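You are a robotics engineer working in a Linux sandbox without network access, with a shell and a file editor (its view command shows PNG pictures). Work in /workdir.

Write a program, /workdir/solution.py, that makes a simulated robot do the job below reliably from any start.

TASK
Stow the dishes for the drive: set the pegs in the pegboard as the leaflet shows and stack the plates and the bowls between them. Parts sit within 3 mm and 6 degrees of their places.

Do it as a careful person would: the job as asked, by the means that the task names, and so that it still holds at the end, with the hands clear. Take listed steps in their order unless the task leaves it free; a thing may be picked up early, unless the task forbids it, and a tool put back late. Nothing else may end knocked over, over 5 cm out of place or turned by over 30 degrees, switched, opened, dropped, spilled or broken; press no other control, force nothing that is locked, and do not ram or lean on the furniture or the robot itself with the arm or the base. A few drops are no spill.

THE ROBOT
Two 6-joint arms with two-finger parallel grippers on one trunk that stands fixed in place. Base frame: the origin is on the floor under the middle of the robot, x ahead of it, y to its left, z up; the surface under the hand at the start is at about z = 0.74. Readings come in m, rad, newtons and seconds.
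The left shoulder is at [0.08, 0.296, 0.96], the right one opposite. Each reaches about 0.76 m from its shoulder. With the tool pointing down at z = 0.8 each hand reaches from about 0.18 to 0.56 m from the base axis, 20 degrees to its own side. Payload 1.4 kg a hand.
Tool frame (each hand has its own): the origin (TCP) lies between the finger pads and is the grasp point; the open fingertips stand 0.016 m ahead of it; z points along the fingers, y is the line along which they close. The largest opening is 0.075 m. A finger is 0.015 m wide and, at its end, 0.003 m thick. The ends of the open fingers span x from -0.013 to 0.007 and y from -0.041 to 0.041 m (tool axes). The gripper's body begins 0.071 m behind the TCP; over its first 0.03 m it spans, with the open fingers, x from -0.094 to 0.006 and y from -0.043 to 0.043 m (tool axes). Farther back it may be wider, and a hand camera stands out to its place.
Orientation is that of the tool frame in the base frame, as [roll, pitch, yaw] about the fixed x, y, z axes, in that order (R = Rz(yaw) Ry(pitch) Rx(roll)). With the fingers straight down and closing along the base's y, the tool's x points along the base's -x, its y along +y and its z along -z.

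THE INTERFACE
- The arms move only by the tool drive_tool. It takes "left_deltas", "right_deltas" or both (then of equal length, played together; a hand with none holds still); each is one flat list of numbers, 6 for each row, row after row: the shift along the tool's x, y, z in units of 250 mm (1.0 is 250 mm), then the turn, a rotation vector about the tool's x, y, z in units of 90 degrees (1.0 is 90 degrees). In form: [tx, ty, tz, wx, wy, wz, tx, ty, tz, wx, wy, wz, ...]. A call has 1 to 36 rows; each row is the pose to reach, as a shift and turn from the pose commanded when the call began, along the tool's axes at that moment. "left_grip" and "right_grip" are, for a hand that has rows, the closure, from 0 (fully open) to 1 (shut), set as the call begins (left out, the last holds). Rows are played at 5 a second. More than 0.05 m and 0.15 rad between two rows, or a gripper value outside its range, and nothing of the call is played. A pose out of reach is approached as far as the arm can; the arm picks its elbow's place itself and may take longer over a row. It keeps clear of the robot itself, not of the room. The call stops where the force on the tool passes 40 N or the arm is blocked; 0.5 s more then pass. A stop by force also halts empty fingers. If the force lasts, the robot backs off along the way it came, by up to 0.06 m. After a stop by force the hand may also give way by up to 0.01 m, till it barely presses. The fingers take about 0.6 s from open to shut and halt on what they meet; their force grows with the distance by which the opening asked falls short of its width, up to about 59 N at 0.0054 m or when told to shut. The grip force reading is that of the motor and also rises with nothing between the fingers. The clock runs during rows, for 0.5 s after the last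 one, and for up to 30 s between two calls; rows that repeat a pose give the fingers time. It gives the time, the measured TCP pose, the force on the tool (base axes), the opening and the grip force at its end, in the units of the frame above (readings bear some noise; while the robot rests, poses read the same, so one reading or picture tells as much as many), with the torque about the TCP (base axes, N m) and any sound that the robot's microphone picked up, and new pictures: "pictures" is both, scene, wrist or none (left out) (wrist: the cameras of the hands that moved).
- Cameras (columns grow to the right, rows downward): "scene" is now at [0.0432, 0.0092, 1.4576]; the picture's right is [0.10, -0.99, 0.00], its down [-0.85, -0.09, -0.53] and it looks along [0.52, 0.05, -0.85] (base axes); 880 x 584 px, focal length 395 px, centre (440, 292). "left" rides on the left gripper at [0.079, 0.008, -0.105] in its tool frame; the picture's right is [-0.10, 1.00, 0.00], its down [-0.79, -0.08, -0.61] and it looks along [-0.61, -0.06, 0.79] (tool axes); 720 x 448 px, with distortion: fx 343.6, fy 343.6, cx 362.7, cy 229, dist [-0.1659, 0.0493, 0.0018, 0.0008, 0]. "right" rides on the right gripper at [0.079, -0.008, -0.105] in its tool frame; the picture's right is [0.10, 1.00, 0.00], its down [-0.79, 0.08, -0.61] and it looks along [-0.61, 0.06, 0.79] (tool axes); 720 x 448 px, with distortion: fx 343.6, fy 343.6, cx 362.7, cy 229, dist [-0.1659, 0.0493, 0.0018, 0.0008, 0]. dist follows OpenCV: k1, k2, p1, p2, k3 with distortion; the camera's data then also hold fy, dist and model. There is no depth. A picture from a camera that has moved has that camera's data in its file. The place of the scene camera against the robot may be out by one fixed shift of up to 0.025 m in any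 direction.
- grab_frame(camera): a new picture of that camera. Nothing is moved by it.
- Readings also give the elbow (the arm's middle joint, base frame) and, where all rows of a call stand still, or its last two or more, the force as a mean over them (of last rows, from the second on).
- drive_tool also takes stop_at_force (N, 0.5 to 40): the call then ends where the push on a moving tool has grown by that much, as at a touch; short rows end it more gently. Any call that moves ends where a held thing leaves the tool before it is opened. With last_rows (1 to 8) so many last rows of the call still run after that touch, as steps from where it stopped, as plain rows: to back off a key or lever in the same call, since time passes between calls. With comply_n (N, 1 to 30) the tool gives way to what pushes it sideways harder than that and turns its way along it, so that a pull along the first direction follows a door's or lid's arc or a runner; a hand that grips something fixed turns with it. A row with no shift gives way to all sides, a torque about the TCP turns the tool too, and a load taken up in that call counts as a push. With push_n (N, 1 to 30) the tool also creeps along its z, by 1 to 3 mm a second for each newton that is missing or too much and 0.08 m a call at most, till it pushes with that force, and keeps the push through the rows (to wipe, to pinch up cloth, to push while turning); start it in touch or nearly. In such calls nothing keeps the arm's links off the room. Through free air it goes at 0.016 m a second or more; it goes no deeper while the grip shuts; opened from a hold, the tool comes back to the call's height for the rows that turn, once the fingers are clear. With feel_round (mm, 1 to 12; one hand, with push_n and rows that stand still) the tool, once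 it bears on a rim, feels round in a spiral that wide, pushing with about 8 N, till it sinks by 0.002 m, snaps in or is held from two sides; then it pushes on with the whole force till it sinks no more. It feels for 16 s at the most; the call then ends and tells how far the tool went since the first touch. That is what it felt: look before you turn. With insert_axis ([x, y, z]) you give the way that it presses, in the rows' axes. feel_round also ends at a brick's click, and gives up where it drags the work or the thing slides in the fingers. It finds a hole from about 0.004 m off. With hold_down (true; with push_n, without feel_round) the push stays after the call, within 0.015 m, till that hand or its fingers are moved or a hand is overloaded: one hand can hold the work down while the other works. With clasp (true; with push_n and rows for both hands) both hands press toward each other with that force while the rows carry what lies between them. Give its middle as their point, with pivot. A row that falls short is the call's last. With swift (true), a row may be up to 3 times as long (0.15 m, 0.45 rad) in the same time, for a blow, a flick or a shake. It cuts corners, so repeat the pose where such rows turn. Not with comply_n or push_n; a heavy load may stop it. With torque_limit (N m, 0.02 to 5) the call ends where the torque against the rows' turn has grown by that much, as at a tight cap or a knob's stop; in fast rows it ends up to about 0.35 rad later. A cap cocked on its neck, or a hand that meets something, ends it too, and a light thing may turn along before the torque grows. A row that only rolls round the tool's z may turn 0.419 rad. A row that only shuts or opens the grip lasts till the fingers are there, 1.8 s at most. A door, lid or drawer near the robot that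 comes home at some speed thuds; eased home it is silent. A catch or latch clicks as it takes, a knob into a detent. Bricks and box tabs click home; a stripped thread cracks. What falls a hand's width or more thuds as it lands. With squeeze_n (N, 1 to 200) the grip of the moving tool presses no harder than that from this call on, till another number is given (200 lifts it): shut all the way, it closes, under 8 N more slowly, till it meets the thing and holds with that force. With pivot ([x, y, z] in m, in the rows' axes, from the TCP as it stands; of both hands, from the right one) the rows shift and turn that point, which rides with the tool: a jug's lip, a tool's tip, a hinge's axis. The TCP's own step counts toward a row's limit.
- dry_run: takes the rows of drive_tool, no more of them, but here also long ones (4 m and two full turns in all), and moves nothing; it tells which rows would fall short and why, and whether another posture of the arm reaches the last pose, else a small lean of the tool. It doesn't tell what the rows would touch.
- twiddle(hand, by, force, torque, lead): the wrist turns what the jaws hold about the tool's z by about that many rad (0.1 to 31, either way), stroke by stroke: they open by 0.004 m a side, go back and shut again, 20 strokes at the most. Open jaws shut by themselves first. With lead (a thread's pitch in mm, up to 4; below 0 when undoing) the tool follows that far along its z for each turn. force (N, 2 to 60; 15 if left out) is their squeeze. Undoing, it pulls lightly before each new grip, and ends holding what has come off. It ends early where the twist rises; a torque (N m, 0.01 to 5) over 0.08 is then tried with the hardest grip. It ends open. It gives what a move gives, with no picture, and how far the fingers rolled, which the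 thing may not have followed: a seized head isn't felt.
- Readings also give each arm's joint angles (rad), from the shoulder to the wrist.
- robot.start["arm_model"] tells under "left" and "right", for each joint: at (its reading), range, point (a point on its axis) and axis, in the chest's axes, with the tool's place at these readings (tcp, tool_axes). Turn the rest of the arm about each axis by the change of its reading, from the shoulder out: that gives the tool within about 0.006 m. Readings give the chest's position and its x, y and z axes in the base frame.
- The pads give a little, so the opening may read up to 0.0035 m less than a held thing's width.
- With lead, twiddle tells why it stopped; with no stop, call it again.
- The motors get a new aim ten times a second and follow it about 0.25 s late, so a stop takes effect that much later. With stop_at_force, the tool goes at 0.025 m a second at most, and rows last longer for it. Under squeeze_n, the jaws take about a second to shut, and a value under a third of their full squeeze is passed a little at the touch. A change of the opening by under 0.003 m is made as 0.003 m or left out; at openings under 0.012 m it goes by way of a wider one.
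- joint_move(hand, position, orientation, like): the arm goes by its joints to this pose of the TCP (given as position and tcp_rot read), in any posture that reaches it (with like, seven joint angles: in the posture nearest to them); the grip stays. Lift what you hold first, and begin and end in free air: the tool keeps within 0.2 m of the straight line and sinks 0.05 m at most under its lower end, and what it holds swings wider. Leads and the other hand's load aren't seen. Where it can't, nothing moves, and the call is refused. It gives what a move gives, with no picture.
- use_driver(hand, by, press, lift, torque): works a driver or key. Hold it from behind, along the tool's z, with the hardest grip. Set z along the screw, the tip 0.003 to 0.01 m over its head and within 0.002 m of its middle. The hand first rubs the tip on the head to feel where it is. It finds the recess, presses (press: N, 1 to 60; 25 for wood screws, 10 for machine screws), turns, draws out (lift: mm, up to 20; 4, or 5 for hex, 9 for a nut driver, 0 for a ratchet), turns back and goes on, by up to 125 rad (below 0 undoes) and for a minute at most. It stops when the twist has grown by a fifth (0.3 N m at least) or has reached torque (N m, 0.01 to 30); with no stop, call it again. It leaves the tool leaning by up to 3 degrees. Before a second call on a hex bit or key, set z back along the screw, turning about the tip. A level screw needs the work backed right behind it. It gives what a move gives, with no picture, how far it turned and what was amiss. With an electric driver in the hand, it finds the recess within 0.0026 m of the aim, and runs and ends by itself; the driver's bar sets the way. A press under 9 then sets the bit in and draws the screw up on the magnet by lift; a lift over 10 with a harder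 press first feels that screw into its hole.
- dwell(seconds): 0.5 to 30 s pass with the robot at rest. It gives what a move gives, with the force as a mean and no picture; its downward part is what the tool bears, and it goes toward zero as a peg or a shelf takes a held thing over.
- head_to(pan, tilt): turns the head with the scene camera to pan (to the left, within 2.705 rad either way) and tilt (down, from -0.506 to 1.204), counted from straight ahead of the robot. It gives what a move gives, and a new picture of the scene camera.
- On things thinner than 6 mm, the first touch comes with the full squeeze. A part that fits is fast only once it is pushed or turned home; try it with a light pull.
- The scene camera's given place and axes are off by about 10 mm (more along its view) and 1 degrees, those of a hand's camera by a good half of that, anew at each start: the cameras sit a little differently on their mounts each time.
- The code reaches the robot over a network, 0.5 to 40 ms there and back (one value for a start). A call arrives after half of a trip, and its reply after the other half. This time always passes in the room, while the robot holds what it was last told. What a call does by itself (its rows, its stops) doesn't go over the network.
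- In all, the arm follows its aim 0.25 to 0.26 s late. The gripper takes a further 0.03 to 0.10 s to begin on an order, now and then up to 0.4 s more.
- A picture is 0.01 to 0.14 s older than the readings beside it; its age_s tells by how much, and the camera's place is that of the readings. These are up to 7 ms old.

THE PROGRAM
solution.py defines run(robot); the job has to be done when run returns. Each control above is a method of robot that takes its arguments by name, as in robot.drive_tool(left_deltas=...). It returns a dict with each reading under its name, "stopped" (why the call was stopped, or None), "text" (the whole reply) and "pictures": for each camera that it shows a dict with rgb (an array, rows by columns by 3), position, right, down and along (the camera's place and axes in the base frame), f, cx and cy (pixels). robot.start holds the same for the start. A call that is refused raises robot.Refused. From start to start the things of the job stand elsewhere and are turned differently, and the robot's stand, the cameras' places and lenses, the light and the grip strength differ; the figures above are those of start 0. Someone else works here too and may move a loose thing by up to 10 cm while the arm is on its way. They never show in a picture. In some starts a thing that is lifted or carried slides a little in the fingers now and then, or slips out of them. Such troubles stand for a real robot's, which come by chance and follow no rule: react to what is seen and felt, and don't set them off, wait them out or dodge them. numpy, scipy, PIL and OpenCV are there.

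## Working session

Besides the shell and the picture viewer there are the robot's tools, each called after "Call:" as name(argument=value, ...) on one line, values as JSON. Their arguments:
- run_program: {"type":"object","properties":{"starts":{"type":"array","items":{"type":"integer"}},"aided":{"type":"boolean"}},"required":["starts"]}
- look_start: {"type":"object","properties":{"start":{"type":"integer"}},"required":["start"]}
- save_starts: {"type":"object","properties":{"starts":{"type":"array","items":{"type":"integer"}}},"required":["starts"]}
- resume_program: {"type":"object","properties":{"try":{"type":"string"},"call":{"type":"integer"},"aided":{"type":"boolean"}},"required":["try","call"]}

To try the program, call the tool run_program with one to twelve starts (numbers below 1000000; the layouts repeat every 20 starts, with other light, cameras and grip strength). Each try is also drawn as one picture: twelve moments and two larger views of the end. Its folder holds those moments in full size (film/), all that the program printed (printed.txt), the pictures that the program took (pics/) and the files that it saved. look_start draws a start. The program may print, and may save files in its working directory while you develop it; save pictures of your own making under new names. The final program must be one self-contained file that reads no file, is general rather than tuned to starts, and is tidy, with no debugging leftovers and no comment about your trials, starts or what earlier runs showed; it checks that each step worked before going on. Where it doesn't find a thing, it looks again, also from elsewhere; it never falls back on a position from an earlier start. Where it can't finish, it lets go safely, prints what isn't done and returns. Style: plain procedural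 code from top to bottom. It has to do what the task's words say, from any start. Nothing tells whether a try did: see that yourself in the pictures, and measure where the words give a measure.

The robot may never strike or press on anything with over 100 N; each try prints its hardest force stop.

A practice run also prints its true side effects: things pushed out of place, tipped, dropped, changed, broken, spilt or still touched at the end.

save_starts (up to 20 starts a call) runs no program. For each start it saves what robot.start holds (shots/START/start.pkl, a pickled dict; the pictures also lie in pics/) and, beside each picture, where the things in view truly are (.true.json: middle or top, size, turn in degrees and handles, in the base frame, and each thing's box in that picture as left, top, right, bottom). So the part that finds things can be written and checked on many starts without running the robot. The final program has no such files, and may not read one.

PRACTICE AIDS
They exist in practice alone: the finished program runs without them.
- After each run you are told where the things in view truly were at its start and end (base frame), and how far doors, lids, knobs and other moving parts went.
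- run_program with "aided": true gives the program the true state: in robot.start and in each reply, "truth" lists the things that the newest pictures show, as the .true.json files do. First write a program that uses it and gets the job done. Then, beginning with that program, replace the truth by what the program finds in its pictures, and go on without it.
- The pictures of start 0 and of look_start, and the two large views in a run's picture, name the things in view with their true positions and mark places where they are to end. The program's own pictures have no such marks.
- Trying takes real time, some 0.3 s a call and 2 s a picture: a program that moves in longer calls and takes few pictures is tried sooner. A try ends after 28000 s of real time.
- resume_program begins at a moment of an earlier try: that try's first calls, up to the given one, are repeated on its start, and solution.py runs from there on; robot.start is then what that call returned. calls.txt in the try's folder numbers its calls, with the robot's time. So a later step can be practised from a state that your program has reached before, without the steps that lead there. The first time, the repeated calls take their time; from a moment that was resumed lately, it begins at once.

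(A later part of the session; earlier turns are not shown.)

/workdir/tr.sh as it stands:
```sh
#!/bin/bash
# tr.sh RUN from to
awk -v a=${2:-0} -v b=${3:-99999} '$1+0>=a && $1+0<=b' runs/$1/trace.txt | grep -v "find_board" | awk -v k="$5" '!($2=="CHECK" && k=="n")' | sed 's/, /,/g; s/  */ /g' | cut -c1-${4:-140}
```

```bash
cd /workdir && cat src/40_plan.py src/50_travel.py src/55_survey.py src/60_calibration.py
```

```text
# ---------------------------------------------------------------- planning

def hand_points(*openings):
    """The hand as balls (x, y, z, radius) in the tool frame, with the fingers at each of the openings."""
    balls = [(*HAND_CAMERA, 0.024), (0.05, 0, -0.117, 0.018), (0.01, 0, -0.117, 0.02)]
    balls += [(-0.044, 0, z, 0.04) for z in (-0.11, -0.14, -0.17, -0.2)]
    balls += [(x, y, z, 0.006) for x in np.linspace(-0.09, 0.003, 6) for y in np.linspace(-0.048, 0.048, 6) for z in (-0.072, -0.1)]
    for z in (0.016, 0.008, 0.0, -0.01, -0.02, -0.03, -0.04, -0.055):
        edge = np.interp(-z, [-0.016, 0.04, 0.055], [-0.008, -0.06, -0.094])
        thickness = np.interp(-z, [-0.016, 0.005, 0.015, 0.055], [0.003, 0.006, 0.01, 0.025])
        sides = [opening / 2 for opening in openings] + [max(openings) / 2 + thickness]
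        balls += [(x, way * side, z, 0) for way in (-1, 1) for side in sides for x in np.linspace(edge, 0.005, int(2 + (0.005 - edge) / 0.014))]
    return np.array(balls)


def thing_points(kind):
    """A peg or a dish as balls in its own frame."""
    if kind in PEG_LENGTH:
        return np.array([(0, 0, z, PEG_RADIUS) for z in np.linspace(0, PEG_LENGTH[kind] - PEG_RADIUS, 5)])
    dish = DISH[kind]
    foot = dish["radius"] - (dish["height"] - 0.008) * np.tan(WALL_SLOPE)
    points = np.r_[circle(dish["radius"], 0, 24), circle(foot, -dish["height"], 24), circle(foot / 2, -dish["height"], 8)]
    return np.c_[points, np.zeros(len(points))]


def free_spots(kit, kind):
    """Where things of a kind are still to go, in the board's frame; dishes from the bottom up."""
    if kind in PEG_LENGTH:
        spots = hole_places(PEG_NODES[kind])
    else:
        heights = DISH[kind]["height"] + DISH[kind]["nesting"] * np.arange(DISH[kind]["count"])
        spots = hole_places(STACK_NODE[kind]) + np.outer(heights, UP)
    return [spot for spot in map(tuple, spots) if spot not in kit["placed"]]


def standing(kit):
    """All that stands about, as things with a kind and a pose."""
    return kit["loose"] + [{"kind": kind, "pose": kit["board"] @ frame(spot)} for spot, kind in kit["placed"].items()]


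def obstacles(things):
    """Things as upright cylinders (x, y, radius, top)."""
    cylinders = [(0, 0, 0, 0)]
    for thing in things:
        kind, pose = thing["kind"], thing["pose"]
        if kind in PEG_LENGTH:
            ends = apply(pose, [[0, 0, 0.005], [0, 0, PEG_LENGTH[kind] - 0.014]])
            cylinders += [(x, y, PEG_RADIUS, z + PEG_RADIUS) for x, y, z in ends]
        else:
            cylinders.append((*pose[:2, 3], DISH[kind]["radius"], pose[2, 3] + DISH[kind]["radius"] * np.sin(lean(pose))))
    return np.array(cylinders)


def clearance(pose, balls, cylinders):
    points = apply(pose, balls[:, :3])[:, None]
    beside = np.hypot(points[..., 0] - cylinders[:, 0], points[..., 1] - cylinders[:, 1]) - cylinders[:, 2]
    above = points[..., 2] - cylinders[:, 3]
    gaps = np.hypot(np.maximum(beside, 0), np.maximum(above, 0)) + np.minimum(np.maximum(beside, above), 0)
    return (gaps.min(1) - balls[:, 3]).min()


def strain(arm, pose):
    """How awkward a pose of the tool is for the arm; infinite where it cannot take it."""
    wrist = apply(pose, [-0.044, 0, -0.166]) - arm_base(arm)
    axes = turn(-np.arctan2(wrist[1], wrist[0]) * UP) @ pose[:3, :3]
    dip, sway = np.arctan2(-axes[2, 2], axes[0, 2]), np.arcsin(axes[1, 2])
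    roll = np.arctan2(axes[1, 0], axes[1, 1])
    out, rise = np.hypot(*wrist[:2]) - 0.02 - 0.074 * np.cos(dip), wrist[2] + 0.074 * np.sin(dip)
    stretch = np.hypot(out, rise)
    if stretch > 0.512 or abs(sway) > 1.2 or abs(roll) > 1.9 or out < 0.08:
        return np.inf
    bend = dip + np.arctan2(rise, out) - np.arccos(stretch / 0.516) + 0.24
    room = clearance(shifted(pose, -arm_base(arm)), np.array([[*HAND_CAMERA, 0.035]]), TRUNK)
    if abs(bend) > 1.43 or room < 0.012:
        return np.inf
    near_limits = np.maximum([(stretch - 0.445) / 0.018, (0.04 - room) / 0.012, (bend - 1.25) / 0.12, (abs(roll) - 1.6) / 0.2], 0)
    return near_limits @ near_limits + (sway / 0.5) ** 2 + (roll / 1.1) ** 2


def grips(kind):
    """Ways to hold a thing: its pose in the tool frame, the room needed by the hand and its camera's view, and a cost."""
    found, in_sight = [], np.zeros((0, 3))
    if kind in PEG_LENGTH:
        opening, depth = (0.031, 0.017) if kind == "short" else (0.032, 0.023)
        in_sight = np.array([[-0.04, 0, 0.02], [0.04, 0, 0.02]])
        for tilt in np.radians(np.arange(5, 60, 5)):
            hand = hand_pose([0, 0, PEG_LENGTH[kind] - depth], 0, tilt) @ frame([0.001, 0, -0.011])
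            found.append({"hold": invert(hand), "cost": ((tilt - 0.35) / 0.3) ** 2})
    else:
        opening = 0.034
        for side in (-1, 1):
            for tilt in np.radians([0, 10, 20, 30, 40]):
                wall = hand_pose([0, -side * DISH[kind]["radius"], 0], 0, 0, side * WALL_SLOPE)
                hand = wall @ frame([0.005, 0, 0.011], turn([0, -tilt, 0])) @ frame(-FINGERTIP * [1, 0, 1])
                found.append({"hold": invert(hand), "cost": ((tilt - 0.15) / 0.3) ** 2})
    for grip in found:
        view = np.c_[apply(grip["hold"], in_sight), np.full(len(in_sight), 0.012)]
        grip.update(kind=kind, opening=opening, balls=np.r_[hand_points(opening, 0.018 if kind in PEG_LENGTH else 0.008), view])
    return found


def alike(pose, other):
    return apart(pose, other) < 0.025 and np.linalg.norm(pose_error(pose, other)[3:]) < 0.25


def best_hold(arm, kit, grip, place, cylinders):
    """The cheapest way for a grip to hold a thing at a place: the cost, and the thing's frame turned to suit it."""
    best = np.inf, None
    for yaw in np.arange(0, 2 * np.pi, np.pi / 20):
        pose = place @ spin(yaw) @ invert(grip["hold"])
        cost = strain(arm, pose) + 2 * sum(alike(pose, failed) for failed in arm["failed"])
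        if cost >= best[0]:
            continue
        points = apply(pose, grip["balls"][:, :3])
        gap = min(clearance(pose, grip["balls"], cylinders), (points[:, 2] - grip["balls"][:, 3]).min() - BOARD_Z + 0.008)
        outside = max(points[:, 0].max() - kit["bounds"][0], points[:, 1].max() - kit["bounds"][1], kit["bounds"][2] - points[:, 1].min(), 0)
        cost += (max(0.007 - gap, 0) / 0.004) ** 2 + (outside / 0.02) ** 2
        if gap > -0.004 and cost < best[0]:
            best = cost, place @ spin(yaw)
    return best


def ways_to_put(kit, arm, grip, spots):
    """The best hold at each of the spots, with those before it already filled."""
    places = [kit["board"] @ frame(spot) for spot in spots]
    things = [thing for thing in standing(kit) if all(apart(thing["pose"], place) > 0.015 for place in places)]
    things += [{"kind": grip["kind"], "pose": place} for place in places]
    sight = np.c_[np.linspace(arm["mount"][:3, 3], grip["hold"][:3, 3], 8)[1:5], np.full(4, 0.008)]
    grip = {**grip, "balls": np.r_[grip["balls"], sight]} if grip["kind"] in PEG_LENGTH else grip
    return [best_hold(arm, kit, grip, place, obstacles(things[:p - len(places)])) for p, place in enumerate(places)]


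def raised(kind, pose):
    """Whether a thing is a dish that lies on something other than the table."""
    return kind in DISH and pose[2, 3] > TABLE_Z + DISH[kind]["height"] + 0.007


def in_the_way(thing, place):
    """Whether a loose thing has to be moved before another of its kind is brought to a place."""
    kind, pose = thing["kind"], thing["pose"]
    return raised(kind, pose) or apart(pose, place) < (2 * DISH[kind]["radius"] if kind in DISH else 0.015)


def plan(kit, arms, kind, spots):
    """Share the loose things of a kind among the spots, and return the first transfer."""
    things, ways = [thing for thing in kit["loose"] if thing["kind"] == kind], {}
    urgent = [([thing], [spot]) for thing in things for spot in spots if in_the_way(thing, kit["board"] @ frame(spot))]
    things, spots = max(urgent, key=lambda pair: pair[0][0]["pose"][2, 3], default=(things, spots))
    others = [obstacles(other for other in standing(kit) if other["kind"] != kind or apart(other["pose"], thing["pose"]) > 0.015)
              for thing in things]
    for arm in arms:
        for grip in grips(kind):
            takes = [best_hold(arm, kit, grip, thing["pose"], cylinders) for thing, cylinders in zip(things, others)]
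            for p, (put_cost, put) in enumerate(ways_to_put(kit, arm, grip, spots)):
                for t, (take_cost, take) in enumerate(takes):
                    cost = min(grip["cost"] + take_cost + put_cost + 0.5 * arm["parked"], 100)
                    if (t, p) not in ways or cost < ways[t, p]["cost"]:
                        ways[t, p] = {"cost": cost, "arm": arm, "grip": grip, "thing": things[t], "take": take, "put": put, "spot": spots[p]}
    orders = permutations(range(max(len(things), len(spots))))
    shares = [[ways[t, p] for p, t in enumerate(order) if (t, p) in ways] for order in orders]
    share = [way for way in min(shares, key=lambda share: sum(way["cost"] for way in share)) if way["cost"] < 100]
    if not share:
        raise Trouble(f"no {NAME[kind]} was found within reach")
    return share[0]


def plan_put(kit, arm, spots):
    """Where and how to put the thing that the arm already holds."""
    (_, put), spot = min(((ways_to_put(kit, arm, arm["held"], [spot])[0], spot) for spot in spots), key=lambda option: option[0][0])
    if put is None:
        raise Trouble(f"the {NAME[arm['held']['kind']]} cannot be brought to its place")
    return {"arm": arm, "put": put, "spot": spot}


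# ---------------------------------------------------------------- travel

def travel(kit, arm, goal, opening=None):
    """Rise, cross at the lowest height that clears everything, and come down to the goal."""
    start, balls, cylinders = tool_pose(arm), hand_points(max(arm["opening"], opening or 0)), obstacles(standing(kit))
    height = min(start[2, 3], goal[2, 3] + 0.05)
    if arm["held"]:
        load = thing_points(arm["held"]["kind"])
        balls = np.r_[balls, np.c_[apply(arm["held"]["hold"], load[:, :3]), load[:, 3]]]
    while True:
        ends = [shifted(pose, max(height - pose[2, 3], 0) * UP) for pose in (start, goal)]
        poses = [swing(arm, *ends, share) for share in np.linspace(0, 1, 20)]
        if height > 0.98 or all(clearance(pose, balls, cylinders) > 0.02 for pose in poses):
            break
        height += 0.008
    move(arm, (ends[0], 0.012), (ends[1], 0.03), opening=opening)
    move(arm, (goal, 0.012), rest=3)


def park(kit, arm):
    """Draw the arm back to its own side, out of the other's way and out of the scene camera's view."""
    if not arm["parked"]:
        pose = tool_pose(arm)
        goal = hand_pose(arm_base(arm) * [1, 1, 0] + [0.12, 0.094 * arm["side"], 1.0], 0.65 * arm["side"], 0)
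        move(arm, (shifted(pose, np.clip(0.92 - pose[2, 3], 0, 0.08) * UP), 0.02), (goal, 0.04))
        arm["parked"] = True


# ---------------------------------------------------------------- the survey

def scene_views(kit):
    """Views of the scene camera: first as the head stands, then with the head turned this way and that."""
    robot = kit["robot"]
    pan, tilt = robot.start["head pan, tilt"]
    for aside, down in ((None, None), (0.3, -0.1), (-0.3, -0.1), (0, -0.3), (0, 0)):
        if aside is not None:
            robot.head_to(pan=pan + aside, tilt=tilt + down)
        picture = robot.grab_frame(camera="scene")["pictures"]["scene"]
        yield make_view(picture, camera_pose(picture) @ kit["scene_fix"], kit["gains"])


def first_look(kit):
    """Find the board, and correct the scene camera's colours and its pose so that the board lies level on the table."""
    for view in scene_views(kit):
        seen, count = find_board(view, frame([0.55, 0.05, BOARD_Z]), 0.05, 0.02)
        if count >= 29:
            kit["board"] = level(seen, BOARD_Z)
            kit["scene_fix"] = kit["scene_fix"] @ invert(view["pose"]) @ kit["board"] @ invert(seen) @ view["pose"]
            kit["gains"] = kit["gains"] * white_balance(view, seen)
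            return
    raise Trouble("the pegboard was not found")


def is_placed(kit, kind, pose, doubt):
    """Whether a thing that is seen at a pose, with some doubt about its height, is one that is in its place already."""
    places = [kit["board"] @ frame(spot) for spot, other in kit["placed"].items() if other == kind]
    return any(apart(pose, place) < 0.025 and pose[2, 3] < place[2, 3] + doubt for place in places)


def find_loose(kit, view, kind):
    """The things of a kind that stand in the holder or on the table."""
    x, y = kit["board"][:2, 3]
    if kind in PEG_LENGTH:
        found = find_things(view, kind, frame([x - 0.14, y, HOLDER_Z]), (0.23, 0.35))
    else:
        found = find_things(view, kind, frame([x - 0.08, y, TABLE_Z + DISH[kind]["height"]]), (0.3, 0.56))
    return [{"kind": kind, "pose": pose} for pose in found if not is_placed(kit, kind, pose, 0.02)]


def survey(kit, arms):
    """Find the board and the things that are neither in their places nor in a hand."""
    held = [arm["held"]["kind"] for arm in arms if arm["held"]]
    wanted = {kind: len(free_spots(kit, kind)) - held.count(kind) for kind in COLOUR}
    kit["loose"] = []
    for view in scene_views(kit):
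        seen, count = find_board(view, kit["board"], 0.01, 0.003)
        if count >= 8 and apart(seen, kit["board"]) > 0.006:
            kit["board"] = level(seen, BOARD_Z)
        found = [thing for kind in COLOUR for thing in find_loose(kit, view, kind)[:wanted[kind]]]
        kit["loose"] = max(kit["loose"], found, key=len)
        if len(found) == sum(wanted.values()):
            break
    for kind in DISH:
        if sum(thing["kind"] == kind for thing in kit["loose"]) < wanted[kind] and kind in kit["placed"].values():
            # A dish that is seen nowhere else may have fallen into its stack.
            kit["loose"].append({"kind": kind, "pose": kit["board"] @ frame(free_spots(kit, kind)[0])})
    sides = [kit["board"][1, 3] + way for way in (0.25, -0.25)] + [thing["pose"][1, 3] for thing in kit["loose"]]
    kit["bounds"] = kit["board"][0, 3] + 0.18, max(sides) + 0.1, min(sides) - 0.06


# ---------------------------------------------------------------- calibration

def fingertip_places(opening):
    return np.array([FINGERTIP * [1, side, 1] + [0, side * opening / 2, 0] for side in (-1, 1)])


def find_fingertips(arm, views):
    """Pixels of the two open fingertips: the ends of what is dark in all the views."""
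    brightest = np.max([view["rgb"][..., 0] for view in views], axis=0)
    tips = []
    for guess in project({**views[0], "pose": arm["mount"]}, fingertip_places(FULL_OPENING)):
        left, top = np.round(guess).astype(int) - 36
        window = cv2.resize(brightest[top:top + 72, left:left + 72], None, fx=4, fy=4, interpolation=cv2.INTER_LINEAR)
        dark, light = np.percentile(window, [3, 50])
        _, labels, boxes, _ = cv2.connectedComponentsWithStats((window < 0.6 * dark + 0.4 * light).astype(np.uint8))
        rows, columns = np.nonzero(labels == 1 + np.argmax(boxes[1:, 4]))
        end = rows < rows.min() + 12
        tips.append([left + (columns[end].mean() - 1.5) / 4, top + (rows.min() - 2) / 4])
    return np.array(tips)


def refit_arm(arm, view):
    """Fit the arm's errors to its sightings of the board and of its own fingertips. Returns the worst miss."""
    spread = np.r_[[0.03, 0.015, 0.015, 0.035, 0.03, 0.035], [0.005] * 3, [0.008] * 3, [0.01, 0.015, 0.03], [0.02, 0.02, 0.003]]

    def misses(errors):
        mount = nudge(errors[6:12]) @ arm["mount"]
        return np.array([pose_error(true_forward(arm, q, errors)[0] @ mount @ seen, board) * [1, 1, 1, 0.25, 0.25, 0.25]
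                         for q, seen, board in arm["sightings"]])

    def residuals(x):
        tips = np.zeros(0)
        if arm["tips"] is not None:
            mount = nudge((x * spread)[6:12]) @ arm["mount"]
            tips = project({**view, "pose": mount}, fingertip_places(FULL_OPENING)) - arm["tips"]
        return np.r_[misses(x * spread).ravel() / 0.001, tips.ravel() / 0.7, x]

    arm["errors"] = least_squares(residuals, arm["errors"] / spread, max_nfev=12).x * spread
    return np.linalg.norm(misses(arm["errors"]), axis=1).max()


def looking_pose(arm, target, height, yaw, tilt, roll=0.0):
    """A pose within reach from which the hand's camera sees the target above the fingers."""
    for more in np.arange(0, 0.8, 0.05):
        pose = hand_pose([0, 0, height], azimuth(arm, target) + yaw * arm["side"], tilt + more, roll * arm["side"])
        camera = pose @ arm["mount"]
        ray = camera[:3, :3] @ [0, -0.3, 1]
        pose = shifted(pose, target[:3, 3] - camera[:3, 3] - ray * (target[2, 3] - camera[2, 3]) / ray[2])
        if strain(arm, pose) < 3:
            break
    return pose


def calibrate(kit, arm):
    """Look at the board in several postures and fit the arm's errors to what the hand's camera sees."""
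    board, views = kit["board"], []
    arm["sightings"], arm["tips"] = [], None
    for posture in ((0.95, 0, 0.15, 0), (0.91, 0.8, 0.1, -0.2), (0.89, 0.1, 0.5, 0), (0.9, -0.8, 0.1, 0.2), (0.89, -0.2, -0.05, -0.25)):
        move(arm, (looking_pose(arm, board @ frame([0, 0.04 * arm["side"], 0]), *posture), 0.035), rest=6, opening=FULL_OPENING)
        view = hand_view(arm)
        seen, count = find_board(view, board, 0.03, 0.05)
        views.append(view)
        if count >= 10:
            if not arm["sightings"]:
                arm["gains"] = arm["gains"] * white_balance(view, seen)
            arm["sightings"].append((arm["q"], invert(view["pose"]) @ seen, board))
            refit_arm(arm, view)
    arm["tips"] = find_fingertips(arm, views)
    if len(arm["sightings"]) < 3 or refit_arm(arm, view) > 0.008:
        raise Trouble(f"the {arm['name']} arm could not be calibrated")
```

```bash
cd /workdir && cat src/70_steps.py src/75_pull.py src/80_run.py
```

```text
# ---------------------------------------------------------------- taking and placing

def pinched(hold):
    """A peg's pose in the hand, made to lie midway between the pads and along them."""
    return shifted(upright(hold, unit(hold[:3, 2] * [1, 0, 1])), [0, -hold[1, 3], 0])


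def gripping(arm, kind):
    """Whether the shut fingers stand as far apart as the thing is thick."""
    return abs(arm["opening"] - 0.0185) < 0.003 if kind in PEG_LENGTH else 0.0005 < arm["opening"] < 0.006


def held_pose(arm, view):
    """Measure anew how the held thing sits in the hand, and return its pose. It may have slid between the pads."""
    held, tool = arm["held"], tool_pose(arm)
    if not gripping(arm, held["kind"]):
        raise Trouble(f"the {NAME[held['kind']]} slipped from the fingers")
    if held["kind"] in PEG_LENGTH:
        spread, reaches, enough = np.array([0.003, 0.0005, 0.003, 0.008, 0.03, 1e-4]), (6, 3, 2, 2), 0.25
    else:
        spread, reaches, enough = np.array([0.004, 0.004, 0.004, 0.05, 0.05, 1e-4]), (14, 7, 4, 2, 2), 0.42

    def fit(slide):
        start = tool @ nudge(slide) @ held["taken"]
        pose, agreement = fit_body(view, held["kind"], start, start, spread, reaches)
        return agreement - 0.06 * any(slide) - 0.25 * lean(invert(tool @ held["taken"]) @ pose), agreement, slide, pose

    best = max(map(fit, {(0,) * 6, held["slide"]}))
    if best[1] < enough:
        slides = {(x, 0, z, 0, pivot, 0) for x in (-0.005, 0, 0.005) for z in (-0.005, 0, 0.005, 0.01) for pivot in 0.12 * np.arange(-3, 4)}
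        best = max(map(fit, slides))
    _, agreement, held["slide"], pose = best
    if agreement < 0.25:
        raise Trouble(f"the {NAME[held['kind']]} is not seen in the hand")
    held["hold"] = invert(tool) @ pose
    return pose


def board_from(kit, arm, view):
    """The board's pose as this arm reckons places in its present posture."""
    seen, count = find_board(view, arm["board"])
    if count >= 8 and apart(seen, kit["board"]) > 0.015:
        raise Trouble("the board is not where it was")
    arm["board"] = seen if count >= 8 else track_board(view, arm["board"], kit["placed"])
    return arm["board"]


def grasp(arm, grip, place, nested):
    """Come down on a thing and shut the fingers on it. A dish that sits in another is held nearer its rim."""
    kind, goal = grip["kind"], place @ invert(grip["hold"]) @ frame(-0.005 * nested * UP)
    move(arm, (shifted(goal, (0.035 if kind in PEG_LENGTH else 0.025) * place[:3, 2]), 0.006), (goal, 0.007))
    settle(arm, np.zeros(3), goal[:3, 3], 0.0012)
    set_fingers(arm, 0.0)
    if not gripping(arm, kind):
        raise Trouble(f"the {NAME[kind]} was missed")
    hold = invert(tool_pose(arm)) @ place
    hold = pinched(hold) if kind in PEG_LENGTH else hold
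    arm["held"] = {**grip, "grip": grip, "hold": hold, "taken": hold, "slide": (0,) * 6, "origin": place}
    move(arm, (shifted(tool_pose(arm), 0.02 * UP), 0.005), rest=0)


def take(kit, arm, way):
    """Find a loose thing with the hand's camera and lift it, unless it turns out to be in its place already."""
    grip, kind, place = way["grip"], way["grip"]["kind"], way["take"]
    reach, rise = (0.016, 0.045) if kind in PEG_LENGTH else (0.04, 0.035)
    for _ in range(3):
        travel(kit, arm, place @ frame(rise * UP) @ invert(grip["hold"]), grip["opening"])
        found = find_things(hand_view(arm), kind, place, (reach, reach))
        if not found:
            raise Trouble(f"the {NAME[kind]} is not where it was")
        expected, place = place, aligned(place, found[0])
        if np.linalg.norm((place - expected)[:3, 3]) < 0.012:
            break
    kit["loose"] = [thing for thing in kit["loose"] if thing is not way["thing"]]
    if not is_placed(kit, kind, place, 0.005):
        grasp(arm, grip, place, raised(kind, place) and lean(place) < 0.1)


def over(arm, place, height, plumb=False):
    """The tool's pose from which a turn of the shoulder alone brings the held thing down to its place.

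    With plumb the thing is straight above its place, and the wrist has to help.
    """
    hold = arm["held"]["hold"]
    q = inverse(arm, place @ invert(hold), arm["q"])[0]
    jacobian = point_jacobian(arm, hold[:3, 3], q)[1]
    if plumb:
        q[CREEPING] += np.linalg.solve(jacobian[:, CREEPING], height * UP)
    else:
        q[1] += height / jacobian[2, 1]
    return true_forward(arm, q)[0]


def sight(kit, arm, seat):
    """Take a picture, and return the poses of the held thing and of a seat that is given in the board's frame."""
    view = hand_view(arm)
    return held_pose(arm, view), board_from(kit, arm, view) @ seat


def line_up(kit, arm, seat, point, within, heights, clear=0.0):
    """Aim by sight, till a turn of the shoulder would lower a point of the held thing to where it is in a seat.

    The point ends within the range of heights above that target, and wide corrections are made clear above it.
    Returns the point in the tool frame and its target.
    """
    for _ in range(8):
        thing, goal = sight(kit, arm, seat)
        tip, target = apply(arm["held"]["hold"], point), apply(goal, point)
        place, jacobian = point_jacobian(arm, tip)
        gap, arc = place - target, jacobian[:, 1] / jacobian[2, 1]
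        miss = np.linalg.norm(gap - arc * gap[2])
        if lean(invert(goal) @ thing) > 0.06 or miss > 0.007:
            if clear and gap[2] < clear / 2:
                lower(arm, tip, target[2] + clear)
            move(arm, (over(arm, aligned(thing, goal), clear), 0.004), rest=3)
        elif not heights[0] < gap[2] < heights[1]:
            settle(arm, tip, target + arc * np.mean(heights), 0.001)
        elif miss < within:
            break
        settle(arm, tip, target, 0.0005, hold_height=True)
    if miss > within + 0.003:
        raise Trouble(f"the {NAME[arm['held']['kind']]} could not be lined up")
    return tip, target


def let_go(arm):
    """Open the fingers and draw them off: upward from a peg, and along the wall from a dish."""
    held = arm["held"]
    set_fingers(arm, held["opening"])
    pose = tool_pose(arm)
    pose = shifted(pose, 0.02 * (UP if held["kind"] in PEG_LENGTH else -pose[:3, 2]))
    move(arm, (pose, 0.005), (shifted(pose, 0.015 * UP), 0.01), rest=3)


def check_place(kit, arm, kind, spot):
    """Look at a thing just released. Returns its pose, and its distance or lean from its spot in parts of the tolerance."""
    loose = 0.001 if kind in PEG_LENGTH else 0.004
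    for rise in (0, 0.02, 0.03):
        if rise:
            move(arm, (shifted(tool_pose(arm), rise * UP), 0.01), rest=3)
        view = hand_view(arm)
        seat = board_from(kit, arm, view) @ frame(spot)
        pose, agreement = fit_body(view, kind, seat, seat, np.array([loose, loose, 0.004, 0.07, 0.07, 1e-4]))
        high, ray = pose[2, 3] - seat[2, 3], seat[:3, 3] - view["pose"][:3, 3]
        if kind in DISH and abs(high) < 0.002:
            # A dish that is down has a known height, which tells its distance better than its size does.
            pose = shifted(pose, -ray * high / ray[2])
        fault = max(np.linalg.norm(pose[:3, 3] - seat[:3, 3]) / TOLERANCE[0], lean(invert(seat) @ pose) / TOLERANCE[1])
        if agreement > 0.4 and (rise or fault < 0.7):
            return pose, fault
    raise Trouble(f"the {NAME[kind]} is not seen in its place")


def set_peg(kit, arm, place, hole):
    """Peck with the pin until it goes into its hole, and push the peg home.

    The picture is least sure along its line of sight, so a pin that lands on the board is tried again along that line.
    """
    end, error = -PIN_LENGTH * UP, 0.0
    travel(kit, arm, over(arm, shifted(place, -end), 0.016))
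    ray = (invert(kit["board"]) @ tool_pose(arm) @ arm["mount"])[:3, 3] - hole
    along = unit(ray * [1, 1, 0])
    for farther, aside in 0.0013 * np.array([(0, 0), (0, 0), (1, 0), (-1, 0), (0, 1), (0, -1), (2, 0), (-2, 0), (3, 0), (-3, 0)]):
        aim = hole + (error + farther) * along + aside * np.cross(UP, along)
        pin, mouth = line_up(kit, arm, frame(aim - end), end, 0.0008, (0.002, 0.014), 0.016)
        if lower(arm, pin, mouth[2] - 0.008, tries=3, touching=True) < mouth[2] - 0.0035:
            settle(arm, pin, mouth + end - 0.003 * UP, 0.001, tries=1, touching=True)
        thing, seat = sight(kit, arm, frame(hole))
        if 0.002 < thing[2, 3] - seat[2, 3] < 0.008:
            press(arm, pin, -4 * UP)
            thing, seat = sight(kit, arm, frame(hole))
        if thing[2, 3] - seat[2, 3] < 0.003 and apart(thing, seat) < 0.004:
            return
        if abs(thing[2, 3] - seat[2, 3] - PIN_LENGTH) < 0.003:
            error = (thing[2, 3] - seat[2, 3] - PIN_LENGTH) * (ray @ along) / ray[2]
        lower(arm, pin, seat[2, 3] + 0.008)
    raise Trouble(f"the {NAME[arm['held']['kind']]} did not go into its hole")


def nests(kind, spot):
    """Whether a spot is that of a dish that goes into another."""
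    return kind in DISH and spot[2] > DISH[kind]["height"] + 0.005


def drop_height(arm):
    """How far above its place the held dish has to be let go, for the outer finger to open clear of the rim below."""
    dish, tool = DISH[arm["held"]["kind"]], tool_pose(arm)
    tips = apply(tool, [[x, 0, FINGERTIP[2]] for x in (FINGERTIP[0], -0.008)]) - (tool @ arm["held"]["hold"])[:3, 3]
    depths = (dish["radius"] - np.hypot(*tips[:, :2].T)) * np.tan(WALL_SLOPE) - tips[:, 2]
    return max(depths.max() + 0.0035 - dish["nesting"], 0.0)


def stack_dish(kit, arm, place, spot):
    """Centre the dish between its pegs and lower it in stages."""
    kind = arm["held"]["kind"]
    foot, first = -DISH[kind]["height"] * UP, max(PEG_LENGTH[DISH[kind]["pegs"]] + 0.02 - spot[2], 0.03)
    astray = (invert(arm["board"]) @ arm["held"]["origin"])[:3, 3] * [1, 1, 0] - spot * [1, 1, 0]
    travel(kit, arm, over(arm, place, first, plumb=True))
    held_pose(arm, hand_view(arm))
    move(arm, (over(arm, place, first, plumb=True), 0.004), rest=3)
    for height, within, slack in ((first, 0.003, 0.006), (first / 2 + 0.003, 0.002, 0.004)):
        seat = invert(kit["board"]) @ over(arm, place, height, plumb=True) @ arm["held"]["hold"]
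        line_up(kit, arm, frame(spot + height * UP, seat[:3, :3]), np.zeros(3), within, (-slack, slack))
    if not nests(kind, spot):
        tip, target = line_up(kit, arm, frame(spot), foot, 0.0008, (-0.001, 0.004))
        lower(arm, tip, target[2] - 0.002, tries=2, touching=True)
        return
    if 0.0025 < np.linalg.norm(astray) < 0.015:
        # The dish sat off centre in this stack, so it is first used to push the one below the other way.
        line_up(kit, arm, frame(spot - 0.002 * unit(astray) + 0.001 * UP), foot, 0.001, (-0.001, 0.002))
    for _ in range(2):
        line_up(kit, arm, frame(spot + drop_height(arm) * UP), foot, 0.0008, (-0.001, 0.002))


def fetch(kit, arms, kind, spots):
    """Take a thing for one of the spots, unless one is in a hand. Returns the arm, the pose to put it in and the spot."""
    holders = [arm for arm in arms if arm["held"]]
    way = plan_put(kit, holders[0], spots) if holders else plan(kit, arms, kind, spots)
    arm = way["arm"]
    park(kit, arms[arm is arms[0]])
    if not holders:
        take(kit, arm, way)
    arm["board"] = kit["board"]
    return arm, way["put"], way["spot"]


def transfer(kit, arms, kind):
    """Bring one thing of a kind to its place. If it does not sit well there, lift it and put it again."""
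    spots = free_spots(kit, kind)
    arm, place, spot = fetch(kit, arms, kind, spots if kind in PEG_LENGTH else spots[:1])
    if not arm["held"]:
        return
    for good_enough in (0.7, 0.8, np.inf):
        grip = arm["held"]["grip"]
        (set_peg if kind in PEG_LENGTH else stack_dish)(kit, arm, place, np.array(spot))
        let_go(arm)
        pose, fault = check_place(kit, arm, kind, spot)
        if fault < good_enough:
            kit["placed"][spot], kit["faults"][spot] = kind, fault
            return
        grasp(arm, grip, aligned(place, pose), nests(kind, spot))


# ---------------------------------------------------------------- pulling the board nearer

def reach_needed(kit, arms, board):
    """How far the nearer arm has to reach for the farthest of the pegs that are still to be set."""
    places = [board @ frame(spot) for kind in PEG_LENGTH for spot in free_spots(kit, kind)]
    return max((min(apart(place, frame(arm_base(arm))) for arm in arms) for place in places), default=0.0)


def dragged(board, hole, shift):
    """Where the board ends up when it is dragged by a hole, behind which it swings round."""
    for _ in range(8):
        angle = np.cross(board[:3, :3] @ hole, shift / 8)[2] / (DRAG_RADIUS ** 2 + hole @ hole)
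        board = shifted(board @ frame(hole) @ spin(angle) @ frame(-hole), shift / 8)
    return board


def plan_pull(kit, arms):
    """The hole of the front row and the pull on it that bring the board within reach, clear of all else and near its old place."""
    loose, options = obstacles(kit["loose"]), []
    for hole in hole_places([(0, column) for column in range(COLUMNS)]):
        for shift in np.mgrid[-0.1:0:0.0025, -0.06:0.061:0.01, :1].reshape(3, -1).T:
            board = dragged(kit["board"], hole, shift)
            beside = np.abs(apply(invert(board), loose[:, :3])[:, :2]) - BOARD_HALF
            gap = np.min(np.linalg.norm(np.maximum(beside, 0), axis=1) - np.maximum(loose[:, 2], 0.025))
            if gap > 0.01 and tuple(hole) not in kit["placed"]:
                reach = max(reach_needed(kit, arms, board), EASY_REACH)
                cost = reach > UTMOST_REACH, apart(board, kit["board"]) > SMALL_SHIFT, reach + 0.05 * np.linalg.norm(shift)
                options.append((cost, hole, shift))
    if not options:
        raise Trouble("the board is out of reach and cannot be pulled nearer")
    return min(options, key=lambda option: option[0])[1:]


def drag(kit, arm, hole, shift):
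    """Draw the board along in short steps by the held peg, which is kept pressed into its hole."""
    goal, pull = shifted(tool_pose(arm), shift), 3.5
    for _ in range(12):
        start = tool_pose(arm)
        rest = (goal - start)[:3, 3] * [1, 1, 0]
        if rest @ unit(shift) < 0.004:
            return
        step = unit(rest) * min(np.linalg.norm(rest), 0.02)
        move(arm, (frame(start[:3, 3] + step, goal[:3, :3]), 0.004), force=pull * unit(rest) - 3 * UP)
        moved = (tool_pose(arm) - start)[:3, 3] * [1, 1, 0]
        pull = np.clip(pull + 100 * (step - moved) @ unit(rest), 0, 8)
        arm["board"] = dragged(arm["board"], hole, moved)
        kit["board"] = level(arm["board"], BOARD_Z)
        peg, seat = sight(kit, arm, frame(hole))
        if np.linalg.norm((peg - seat)[:3, 3]) > 0.007:
            raise Trouble("the peg came out of the board")
    raise Trouble("the board does not follow the pull")


def pull_board(kit, arms, kind):
    """Set a peg in a front hole as a handle, and draw the board nearer by it."""
    hole, shift = plan_pull(kit, arms)
    arm, place, _ = fetch(kit, arms, kind, [tuple(hole)])
    set_peg(kit, arm, place, hole)
    drag(kit, arm, hole, shift)
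    let_go(arm)
    park(kit, arm)
    survey(kit, arms)


# ---------------------------------------------------------------- the job

def prepare(kit, arms):
    """Find the board and calibrate both arms against it."""
    first_look(kit)
    board = kit["board"]
    for arm in arms:
        calibrate(kit, arm)
        park(kit, arm)
    survey(kit, arms)
    if apart(board, kit["board"]) > 0.006:
        raise Trouble("the board moved while the arms were calibrated")
    kit["ready"] = True


def draw_back(kit, arms):
    """Park both arms, keeping hold of what is still in the fingers."""
    for arm in arms:
        if arm["held"] and not gripping(arm, arm["held"]["kind"]):
            arm["held"] = None
        if not arm["held"] and arm["opening"] < 0.025:
            set_fingers(arm, 0.034)
        park(kit, arm)


def put_back(kit, arm):
    """Set the held thing down where it was taken from."""
    pose = arm["held"]["origin"] @ invert(arm["held"]["taken"])
    travel(kit, arm, shifted(pose, 0.025 * UP))
    move(arm, (pose, 0.005))
    let_go(arm)


def work(kit, arms):
    draw_back(kit, arms)
    if kit["ready"]:
        survey(kit, arms)
    else:
        prepare(kit, arms)
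    for kind in COLOUR:
        if free_spots(kit, kind) and reach_needed(kit, arms, kit["board"]) > UTMOST_REACH:
            pull_board(kit, arms, kind)
        while free_spots(kit, kind):
            transfer(kit, arms, kind)


def attempt(step, *arguments):
    """Run a step and tell whether it went through."""
    try:
        step(*arguments)
    except Exception as trouble:
        print(f"{type(trouble).__name__}: {trouble}")
        return False
    return True


def run(robot):
    arms = [make_arm(robot, "left"), make_arm(robot, "right")]
    kit = {"robot": robot, "scene_fix": np.eye(4), "gains": np.ones(3), "ready": False, "loose": [], "placed": {}, "faults": {}}
    for _ in range(TRIES):
        if attempt(work, kit, arms):
            break
        for arm in arms:
            if not arm["parked"]:
                arm["failed"].append(tool_pose(arm))
    for arm in arms:
        if arm["held"]:
            attempt(put_back, kit, arm)
        attempt(park, kit, arm)
    for kind in COLOUR:
        if free_spots(kit, kind):
            print(f"Not done: {len(free_spots(kit, kind))} x {NAME[kind]} not placed")
    for spot, kind in kit["placed"].items():
        if kit["faults"][spot] > 1:
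            print(f"Not done: a {NAME[kind]} does not sit well")
```

```bash
cd /workdir && cat exp/trace.py exp/rec.py; ./tr.sh 031_start190 85 260 170
```

```text
# ---- tracing
def mm(x): return np.round(1000 * np.asarray(x, float), 1).tolist()
def dg(x): return np.round(np.degrees(np.asarray(x, float)), 1).tolist()
def snap(x):
    if isinstance(x, dict): return {k: snap(v) for k, v in x.items() if k not in ('robot', 'rgb', 'classes', 'balls')}
    if isinstance(x, (list, tuple)): return type(x)(snap(v) for v in x)
    return x
def wrap(name, say=None, before=None, keep=False):
    f = globals()[name]
    def g(*a, **k):
        if before: print(REC.n, name, before(*a, **k))
        if keep: note(name, args=snap(a), kit=snap(KIT.get('kit')), arms=snap(KIT.get('arms')))
        r = f(*a, **k)
        if say: print(REC.n, '  ', name, say(r, *a, **k))
        return r
    globals()[name] = g
KIT = {'arms': []}
wrap('make_arm', say=lambda r, *a: KIT['arms'].append(r))
wrap('first_look', before=lambda kit: KIT.update(kit=kit), say=lambda r, kit: (mm(kit['board'][:3, 3]), dg(heading(kit['board'])), kit['gains']))
wrap('survey', say=lambda r, kit, arms: [(t['kind'][0], mm(t['pose'][:3, 3]), dg(lean(t['pose']))) for t in kit['loose']], keep=True)
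wrap('refit_arm', say=lambda r, arm, v: (len(arm['sightings']), mm(r)))
wrap('calibrate', say=lambda r, kit, arm: (arm['name'], mm(arm['errors']), arm['gains']))
wrap('transfer', before=lambda kit, arms, kind: '======== %s t=%.0f real=%.0f' % (kind, REC.clock, _time.time() - REC.t0), keep=True)
wrap('plan', say=lambda w, *a: (w['arm']['name'], round(float(w['cost']), 1), mm(w['take'][:3, 3]), mm(w['put'][:3, 3]), dg(np.arcsin((w['put'] @ invert(w['grip']['hold']))[2, 0]))))
wrap('hand_view', say=None, keep=True)
wrap('find_board', say=lambda r, v, b, *a: (int(r[1]), None if r[0] is None else (mm(pose_error(r[0], b)[:3]), dg(pose_error(r[0], b)[3:]))))
wrap('track_board', say=lambda r, v, b, *a: (mm(pose_error(r, b)[:3]), dg(pose_error(r, b)[3:])))
wrap('draw_back', before=lambda *a: '', keep=True)
wrap('sight', say=lambda r, kit, arm, seat: ('thing', mm((invert(r[1]) @ r[0])[:3, 3]), 'axis', dg((invert(r[1]) @ r[0])[:2, 2]), 'hold', mm(arm['held']['hold'][:3, 3]), AG[0]))
wrap('find_things', say=lambda r, v, kind, m, reach: [(mm(p[:3, 3] - m[:3, 3]), dg(lean(p))) for p in r[:2]] if reach[0] < .2 else len(r))
0 and wrap('held_pose', say=lambda r, arm, v: (mm(arm['held']['hold'][:3, 3]), 'axis', dg(r[:2, 2]), 'at', mm(r[:3, 3]), AG[0]))
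AG = [0]
_fb = fit_body
def fit_body(v, kind, start, prior, *a):
    r = _fb(v, kind, start, prior, *a); AG[0] = round(float(r[1]), 2) if kind != 'board' and sys._getframe(2).f_code.co_name != '<genexpr>' else AG[0]
    if sys._getframe(1).f_code.co_name == 'check_place': print(REC.n, '   CHECK', mm((invert(prior) @ r[0])[:3, 3]), dg((invert(prior) @ r[0])[:2, 2]), AG[0])
    return r
import sys
def resid(arm, point, target):
    p, J = point_jacobian(arm, point); d = target - p
    return mm((d - J[:, 1] * d[2] / J[2, 1])[:2]), mm(d[2])
wrap('settle', before=lambda arm, point, target, *a, **k: resid(arm, point, target), say=lambda r, arm, point, target, *a, **k: resid(arm, point, target))
wrap('lower', say=lambda r, arm, point, h, **k: (mm(h), 'off', mm(r - h), mm(point_jacobian(arm, point)[0])))
wrap('set_fingers', say=lambda r, arm, o: (mm(arm['opening']), REC.last[arm['name'] + '_gripper_force']))
wrap('let_go', before=lambda arm, *a: mm((tool_pose(arm) @ arm['held']['hold'])[:3, 3]), keep=True)
for _n in ('take', 'set_peg', 'stack_dish', 'grasp'): wrap(_n, keep=True)
wrap('check_place', say=lambda r, *a: 'fault %.2f' % r[1])
_run, _draw_back = run, draw_back
def main(robot):
    _run(robot)
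    robot.grab_frame(camera='scene')

wrap('plan_pull', say=lambda r, kit, arms: (mm(r[0]), mm(r[1]), mm(dragged(kit['board'], *r)[:2, 3]), dg(heading(dragged(kit['board'], *r)))))
wrap('drag', before=lambda kit, arm, *s: mm(tool_pose(arm)[:3, 3]), say=lambda r, kit, arm, *s: mm(tool_pose(arm)[:3, 3]), keep=True)


# ---- development harness
import pickle, traceback, time as _time
np.set_printoptions(precision=4, suppress=True, linewidth=200)
NOTES = []
_out = open('trace.txt', 'w'); _print = print
def print(*a):
    _print(*a, file=_out, flush=True)
    t = ' '.join(map(str, a))
    if t != 'Trouble: -' and any(k in t for k in ('Trouble', 'Traceback', 'END', 'Error', 'TROUBLE', 'Not done', 'not done')): _print(t[-300:])
class Rec:
    def __init__(s, robot):
        s.r = robot; s.start = robot.start; s.Refused = robot.Refused; s.log = []; s.keep('start', {}, robot.start); s.n = 0; s.clock = 0; s.t0 = _time.time()
    def keep(s, name, kw, r):
        r = dict(r); r['pictures'] = {c: {k: v for k, v in p.items() if k != 'rgb'} | {'png': cv2.imencode('.png', np.asarray(p['rgb']), [cv2.IMWRITE_PNG_COMPRESSION, 1])[1]} for c, p in r.get('pictures', {}).items()}
        s.log.append((name, kw, r))
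    def __getattr__(s, name):
        def f(**kw):
            t = _time.time(); r = getattr(s.r, name)(**kw); r['real'] = _time.time() - t; s.keep(name, kw, r); s.n += 1; s.last = r; s.clock = r.get('time_s', s.clock)
            if r.get('stopped') or 'sound' in r.get('text', '') or 'heard' in r.get('text', ''): print(s.n, '!!', r.get('stopped'), [l for l in r['text'].split(chr(10)) if 'sound' in l or 'heard' in l])
            return r
        return f
def note(tag, **kw):
    NOTES.append((len(REC.log) - 1, tag, pickle.loads(pickle.dumps(kw))))
def bare(arm): return {k: v for k, v in arm.items() if k != 'robot'}
def truth(r, name): return [t for t in r['truth'] if t['name'] == name]
def run(robot):
    global REC
    REC = Rec(robot)
    try:
        main(REC)
    except Exception:
        print(traceback.format_exc()[-400:])
    finally:
        print('END t=%.0f real=%.0f' % (REC.clock, _time.time() - REC.t0)); pickle.dump((REC.log, NOTES), open('log.pkl', 'wb'))
87 settle ([0.5,0.6],-3.7)
88 track_board ([-0.2,-0.8,0.3],[-0.0,-0.0,0.0])
88 sight ('thing',[1.3,0.2,3.5],'axis',[0.1,1.1],'hold',[18.6,-0.2,25.1],0.33)
89 lower (746.4,'off',3.5,[698.9,171.5,749.9])
89 settle ([3.2,-0.5],-9.5)
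90 settle ([0.4,0.0],-2.9)
91 track_board ([-0.1,-0.2,-0.5],[0.0,0.1,0.0])
91 sight ('thing',[0.2,0.2,0.2],'axis',[0.2,1.1],'hold',[19.0,-0.1,24.7],0.32)
91 let_go [699.2,171.6,754.1]
93 set_fingers (30.7,0.2)
95 track_board ([1.0,0.3,1.9],[-0.0,-0.1,0.0])
95 CHECK [0.2,0.3,0.0] [0.1,-0.1] 0.99
95 check_place fault 0.13
95 transfer ======== short t=155 real=277
95 plan ('left',7.3,[540.8,-87.8,755.9],[682.2,54.4,754.0],-55.0)
98 find_things [([3.6,-4.6,-0.7],0.0)]
99 settle ([1.7,0.3],4.3)
100 settle ([-0.6,-0.3],0.9)
102 set_fingers (18.9,55.6)
106 sight ('thing',[1.7,0.0,16.6],'axis',[-1.4,0.5],'hold',[17.2,-0.0,21.4],0.26)
106 settle ([2.4,-1.4],-8.6)
110 settle ([-0.3,-0.6],0.1)
110 settle ([-0.2,-0.6],-7.9)
111 settle ([0.1,0.2],-7.9)
112 sight ('thing',[11.1,-2.2,9.2],'axis',[-20.6,4.1],'hold',[10.2,-0.3,28.4],0.1)
114 !! stopped in row 33 (left hand): the arm was blocked; the commanded pose is now the measured one []
114 draw_back 
116 find_things 3
116 find_things 8
116 find_things 2
116 find_things 3
116 survey [('s',[449.7,-25.8,756.1],0.0),('s',[469.4,92.6,756.0],0.0),('t',[443.7,-65.4,755.8],0.1),('t',[463.2,53.3,755.8],0.2),('t',[456.8,13.7,755.8],0.1),('t',[482.5
116 transfer ======== short t=205 real=354
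119 draw_back 
121 find_things 3
121 find_things 8
121 find_things 2
121 find_things 3
121 survey [('s',[449.8,-25.8,756.1],0.0),('s',[469.3,92.6,756.1],0.0),('t',[443.7,-65.4,755.8],0.1),('t',[463.1,53.3,755.9],0.1),('t',[456.8,13.7,755.9],0.1),('t',[482.5
121 transfer ======== short t=219 real=380
124 sight ('thing',[-7.9,2.8,12.0],'axis',[18.4,-6.4],'hold',[16.2,-0.1,21.6],0.25)
125 settle ([2.1,3.1],-11.8)
129 settle ([0.9,0.4],-11.6)
130 track_board ([0.1,-0.9,0.3],[-0.0,0.2,0.2])
130 sight ('thing',[2.5,-0.4,11.1],'axis',[-1.1,0.1],'hold',[16.4,-0.0,21.4],0.26)
130 settle ([0.9,-0.7],-11.1)
134 settle ([-0.3,0.8],-13.9)
135 track_board ([-0.0,-0.4,0.2],[0.0,-0.0,0.1])
135 sight ('thing',[7.3,-2.5,13.8],'axis',[-3.7,1.1],'hold',[14.8,-0.2,23.7],0.16)
136 settle ([1.6,-0.7],-10.4)
140 settle ([-0.1,0.7],-13.4)
141 sight ('thing',[2.6,-0.8,13.9],'axis',[0.6,-0.2],'hold',[16.2,-0.0,21.6],0.1)
141 settle ([2.1,-0.8],-13.9)
145 settle ([-0.0,-0.3],-16.8)
146 sight ('thing',[4.9,-1.2,16.5],'axis',[-0.2,0.0],'hold',[16.2,-0.0,21.5],0.26)
146 settle ([0.6,-0.3],-8.5)
148 settle ([0.4,0.1],0.3)
148 settle ([0.5,0.0],-7.7)
149 settle ([0.1,-0.0],-8.0)
150 track_board ([-0.3,0.2,-0.7],[0.0,0.2,0.1])
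150 sight ('thing',[8.0,-2.9,7.8],'axis',[-0.3,0.2],'hold',[13.7,-0.3,26.3],0.12)
150 settle ([-5.0,2.9],-7.8)
154 settle ([-1.0,1.7],-2.2)
155 track_board ([-0.2,-0.6,-0.3],[0.1,0.0,-0.0])
155 sight ('thing',[-2.5,0.9,3.2],'axis',[1.9,-0.5],'hold',[16.2,0.1,21.5],0.23)
155 settle ([3.8,-1.8],-3.2)
159 settle ([0.6,-1.1],-6.6)
160 track_board ([-0.1,0.6,-0.3],[-0.0,0.1,0.0])
160 sight ('thing',[1.9,-0.3,6.7],'axis',[0.7,-0.2],'hold',[16.2,-0.1,21.7],0.25)
163 lower (746.4,'off',6.7,[564.4,70.5,753.1])
164 track_board ([-0.1,0.0,-1.2],[0.0,0.1,-0.0])
164 sight ('thing',[1.0,-0.1,10.8],'axis',[0.9,-0.2],'hold',[16.2,0.0,21.6],0.26)
166 lower (761.4,'off',3.1,[569.6,68.6,764.4])
167 track_board ([0.6,0.1,2.4],[-0.0,-0.2,0.0])
167 sight ('thing',[5.2,-1.2,8.9],'axis',[-0.3,0.0],'hold',[16.2,-0.0,21.5],0.26)
167 settle ([-2.1,0.7],-8.9)
169 settle ([0.4,-0.1],-6.2)
170 track_board ([-0.6,-0.1,-0.3],[0.0,0.0,-0.0])
170 sight ('thing',[2.7,-0.5,6.5],'axis',[0.5,-0.1],'hold',[16.1,-0.1,21.7],0.26)
173 lower (747.3,'off',-3.7,[564.6,69.4,743.6])
173 settle ([0.1,0.9],-2.3)
174 settle ([-0.3,0.8],-2.2)
175 track_board ([-0.5,-0.6,-1.5],[-0.1,0.1,-0.1])
175 sight ('thing',[7.0,-2.5,-4.2],'axis',[-5.8,2.1],'hold',[17.0,-0.3,28.8],0.17)
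178 lower (761.8,'off',-3.0,[567.8,68.9,758.8])
179 track_board ([0.1,0.6,0.5],[0.0,0.0,-0.0])
179 sight ('thing',[5.8,-1.7,4.5],'axis',[0.2,-0.1],'hold',[16.1,-0.1,21.7],0.06)
179 settle ([-4.0,1.8],-4.5)
183 settle ([-0.6,0.7],-0.0)
184 track_board ([0.2,-0.4,0.1],[0.0,-0.0,-0.0])
184 sight ('thing',[0.6,-0.1,-0.0],'axis',[1.5,-0.3],'hold',[16.2,0.1,21.6],0.25)
184 settle ([-0.3,0.1],8.0)
188 settle ([0.9,-0.3],0.3)
188 settle ([0.7,-0.2],-7.7)
192 settle ([-0.6,-0.3],-9.5)
193 sight ('thing',[4.2,-1.0,8.4],'axis',[0.8,-0.2],'hold',[16.1,-0.1,21.7],0.26)
193 settle ([-1.1,0.3],-8.4)
196 settle ([0.2,0.5],-7.4)
197 track_board ([0.5,-0.9,0.1],[0.0,-0.0,-0.1])
197 sight ('thing',[2.0,-0.4,7.3],'axis',[1.2,-0.3],'hold',[16.2,-0.0,21.6],0.26)
197 settle ([0.7,-0.4],-7.3)
200 settle ([-0.2,0.2],-8.8)
201 sight ('thing',[7.2,-2.3,8.7],'axis',[-0.6,0.4],'hold',[14.3,-0.3,24.6],0.13)
201 settle ([-4.0,2.1],-8.7)
205 settle ([-0.0,-1.2],-3.2)
206 track_board ([0.7,1.5,-0.1],[0.1,0.0,0.1])
206 sight ('thing',[5.0,-2.4,2.0],'axis',[3.0,-0.8],'hold',[12.6,-0.5,29.1],0.42)
206 settle ([-3.4,2.5],-2.0)
210 settle ([0.6,1.4],2.0)
211 track_board ([-0.5,-0.7,-0.6],[-0.0,0.1,-0.0])
211 sight ('thing',[-4.4,1.0,-0.2],'axis',[2.5,-0.4],'hold',[14.4,-0.2,24.5],0.34)
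211 settle ([4.6,-1.8],8.2)
215 settle ([1.5,-0.2],1.2)
215 settle ([1.3,-0.1],-6.8)
219 settle ([1.7,-0.5],-6.4)
220 track_board ([0.1,-0.3,0.2],[-0.0,-0.0,-0.0])
220 sight ('thing',[0.0,0.1,6.4],'axis',[0.9,-0.0],'hold',[14.7,-0.2,23.9],0.33)
220 settle ([2.3,-1.0],-6.4)
222 settle ([-0.2,-0.3],-9.5)
225 lower (747.2,'off',5.9,[563.3,69.9,753.2])
226 track_board ([-0.8,-0.5,-2.1],[0.0,0.1,-0.0])
226 sight ('thing',[0.3,0.0,10.9],'axis',[0.6,0.0],'hold',[14.8,-0.2,23.8],0.34)
229 lower (761.3,'off',2.4,[567.8,69.7,763.7])
230 sight ('thing',[1.1,0.7,9.5],'axis',[1.0,-0.3],'hold',[16.1,-0.1,21.8],0.28)
230 settle ([2.1,-1.9],-9.5)
234 settle ([-0.3,-0.4],-12.8)
235 sight ('thing',[3.8,-0.9,12.6],'axis',[0.3,0.1],'hold',[16.3,-0.0,21.5],0.26)
238 lower (746.5,'off',4.4,[566.6,70.4,750.9])
238 settle ([1.9,-1.0],-10.4)
239 settle ([0.7,0.0],-3.5)
240 draw_back 
242 find_things 3
242 find_things 8
242 find_things 2
242 find_things 3
242 survey [('s',[449.6,-25.8,756.0],0.0),('s',[469.3,92.5,756.0],0.0),('t',[443.8,-65.4,755.8],0.1),('t',[463.3,53.4,756.0],0.1),('t',[457.0,13.7,755.9],0.1),('t',[482.5
242 transfer ======== short t=366 real=648
245 draw_back 
247 find_things 4
247 find_things 8
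247 find_things 2
247 find_things 3
247 survey [('s',[449.7,-25.8,756.0],0.0),('s',[469.3,92.5,756.0],0.0),('t',[443.8,-65.4,755.8],0.1),('t',[463.3,53.3,756.0],0.1),('t',[456.9,13.7,755.9],0.1),('t',[482.6
247 transfer ======== short t=383 real=678
250 track_board ([-1.1,-3.0,-1.0],[-0.1,0.0,-0.0])
250 sight ('thing',[6.5,0.9,10.0],'axis',[-1.3,0.4],'hold',[13.8,-0.3,26.0],0.13)
250 settle ([-3.0,-0.1],-10.0)
253 settle ([-0.3,-2.8],-6.5)
254 track_board ([0.9,3.1,0.2],[0.1,0.0,0.1])
254 sight ('thing',[1.0,1.0,6.4],'axis',[-0.8,0.9],'hold',[14.4,-0.2,24.5],0.33)
254 settle ([1.3,-0.8],-6.4)
258 settle ([-1.2,-0.2],-9.6)
259 track_board ([-0.1,0.7,-0.3],[0.1,0.0,0.1])
259 sight ('thing',[5.9,-0.3,9.5],'axis',[-1.5,0.8],'hold',[14.0,-0.3,25.6],0.36)
259 settle ([-2.5,1.1],-9.5)
```

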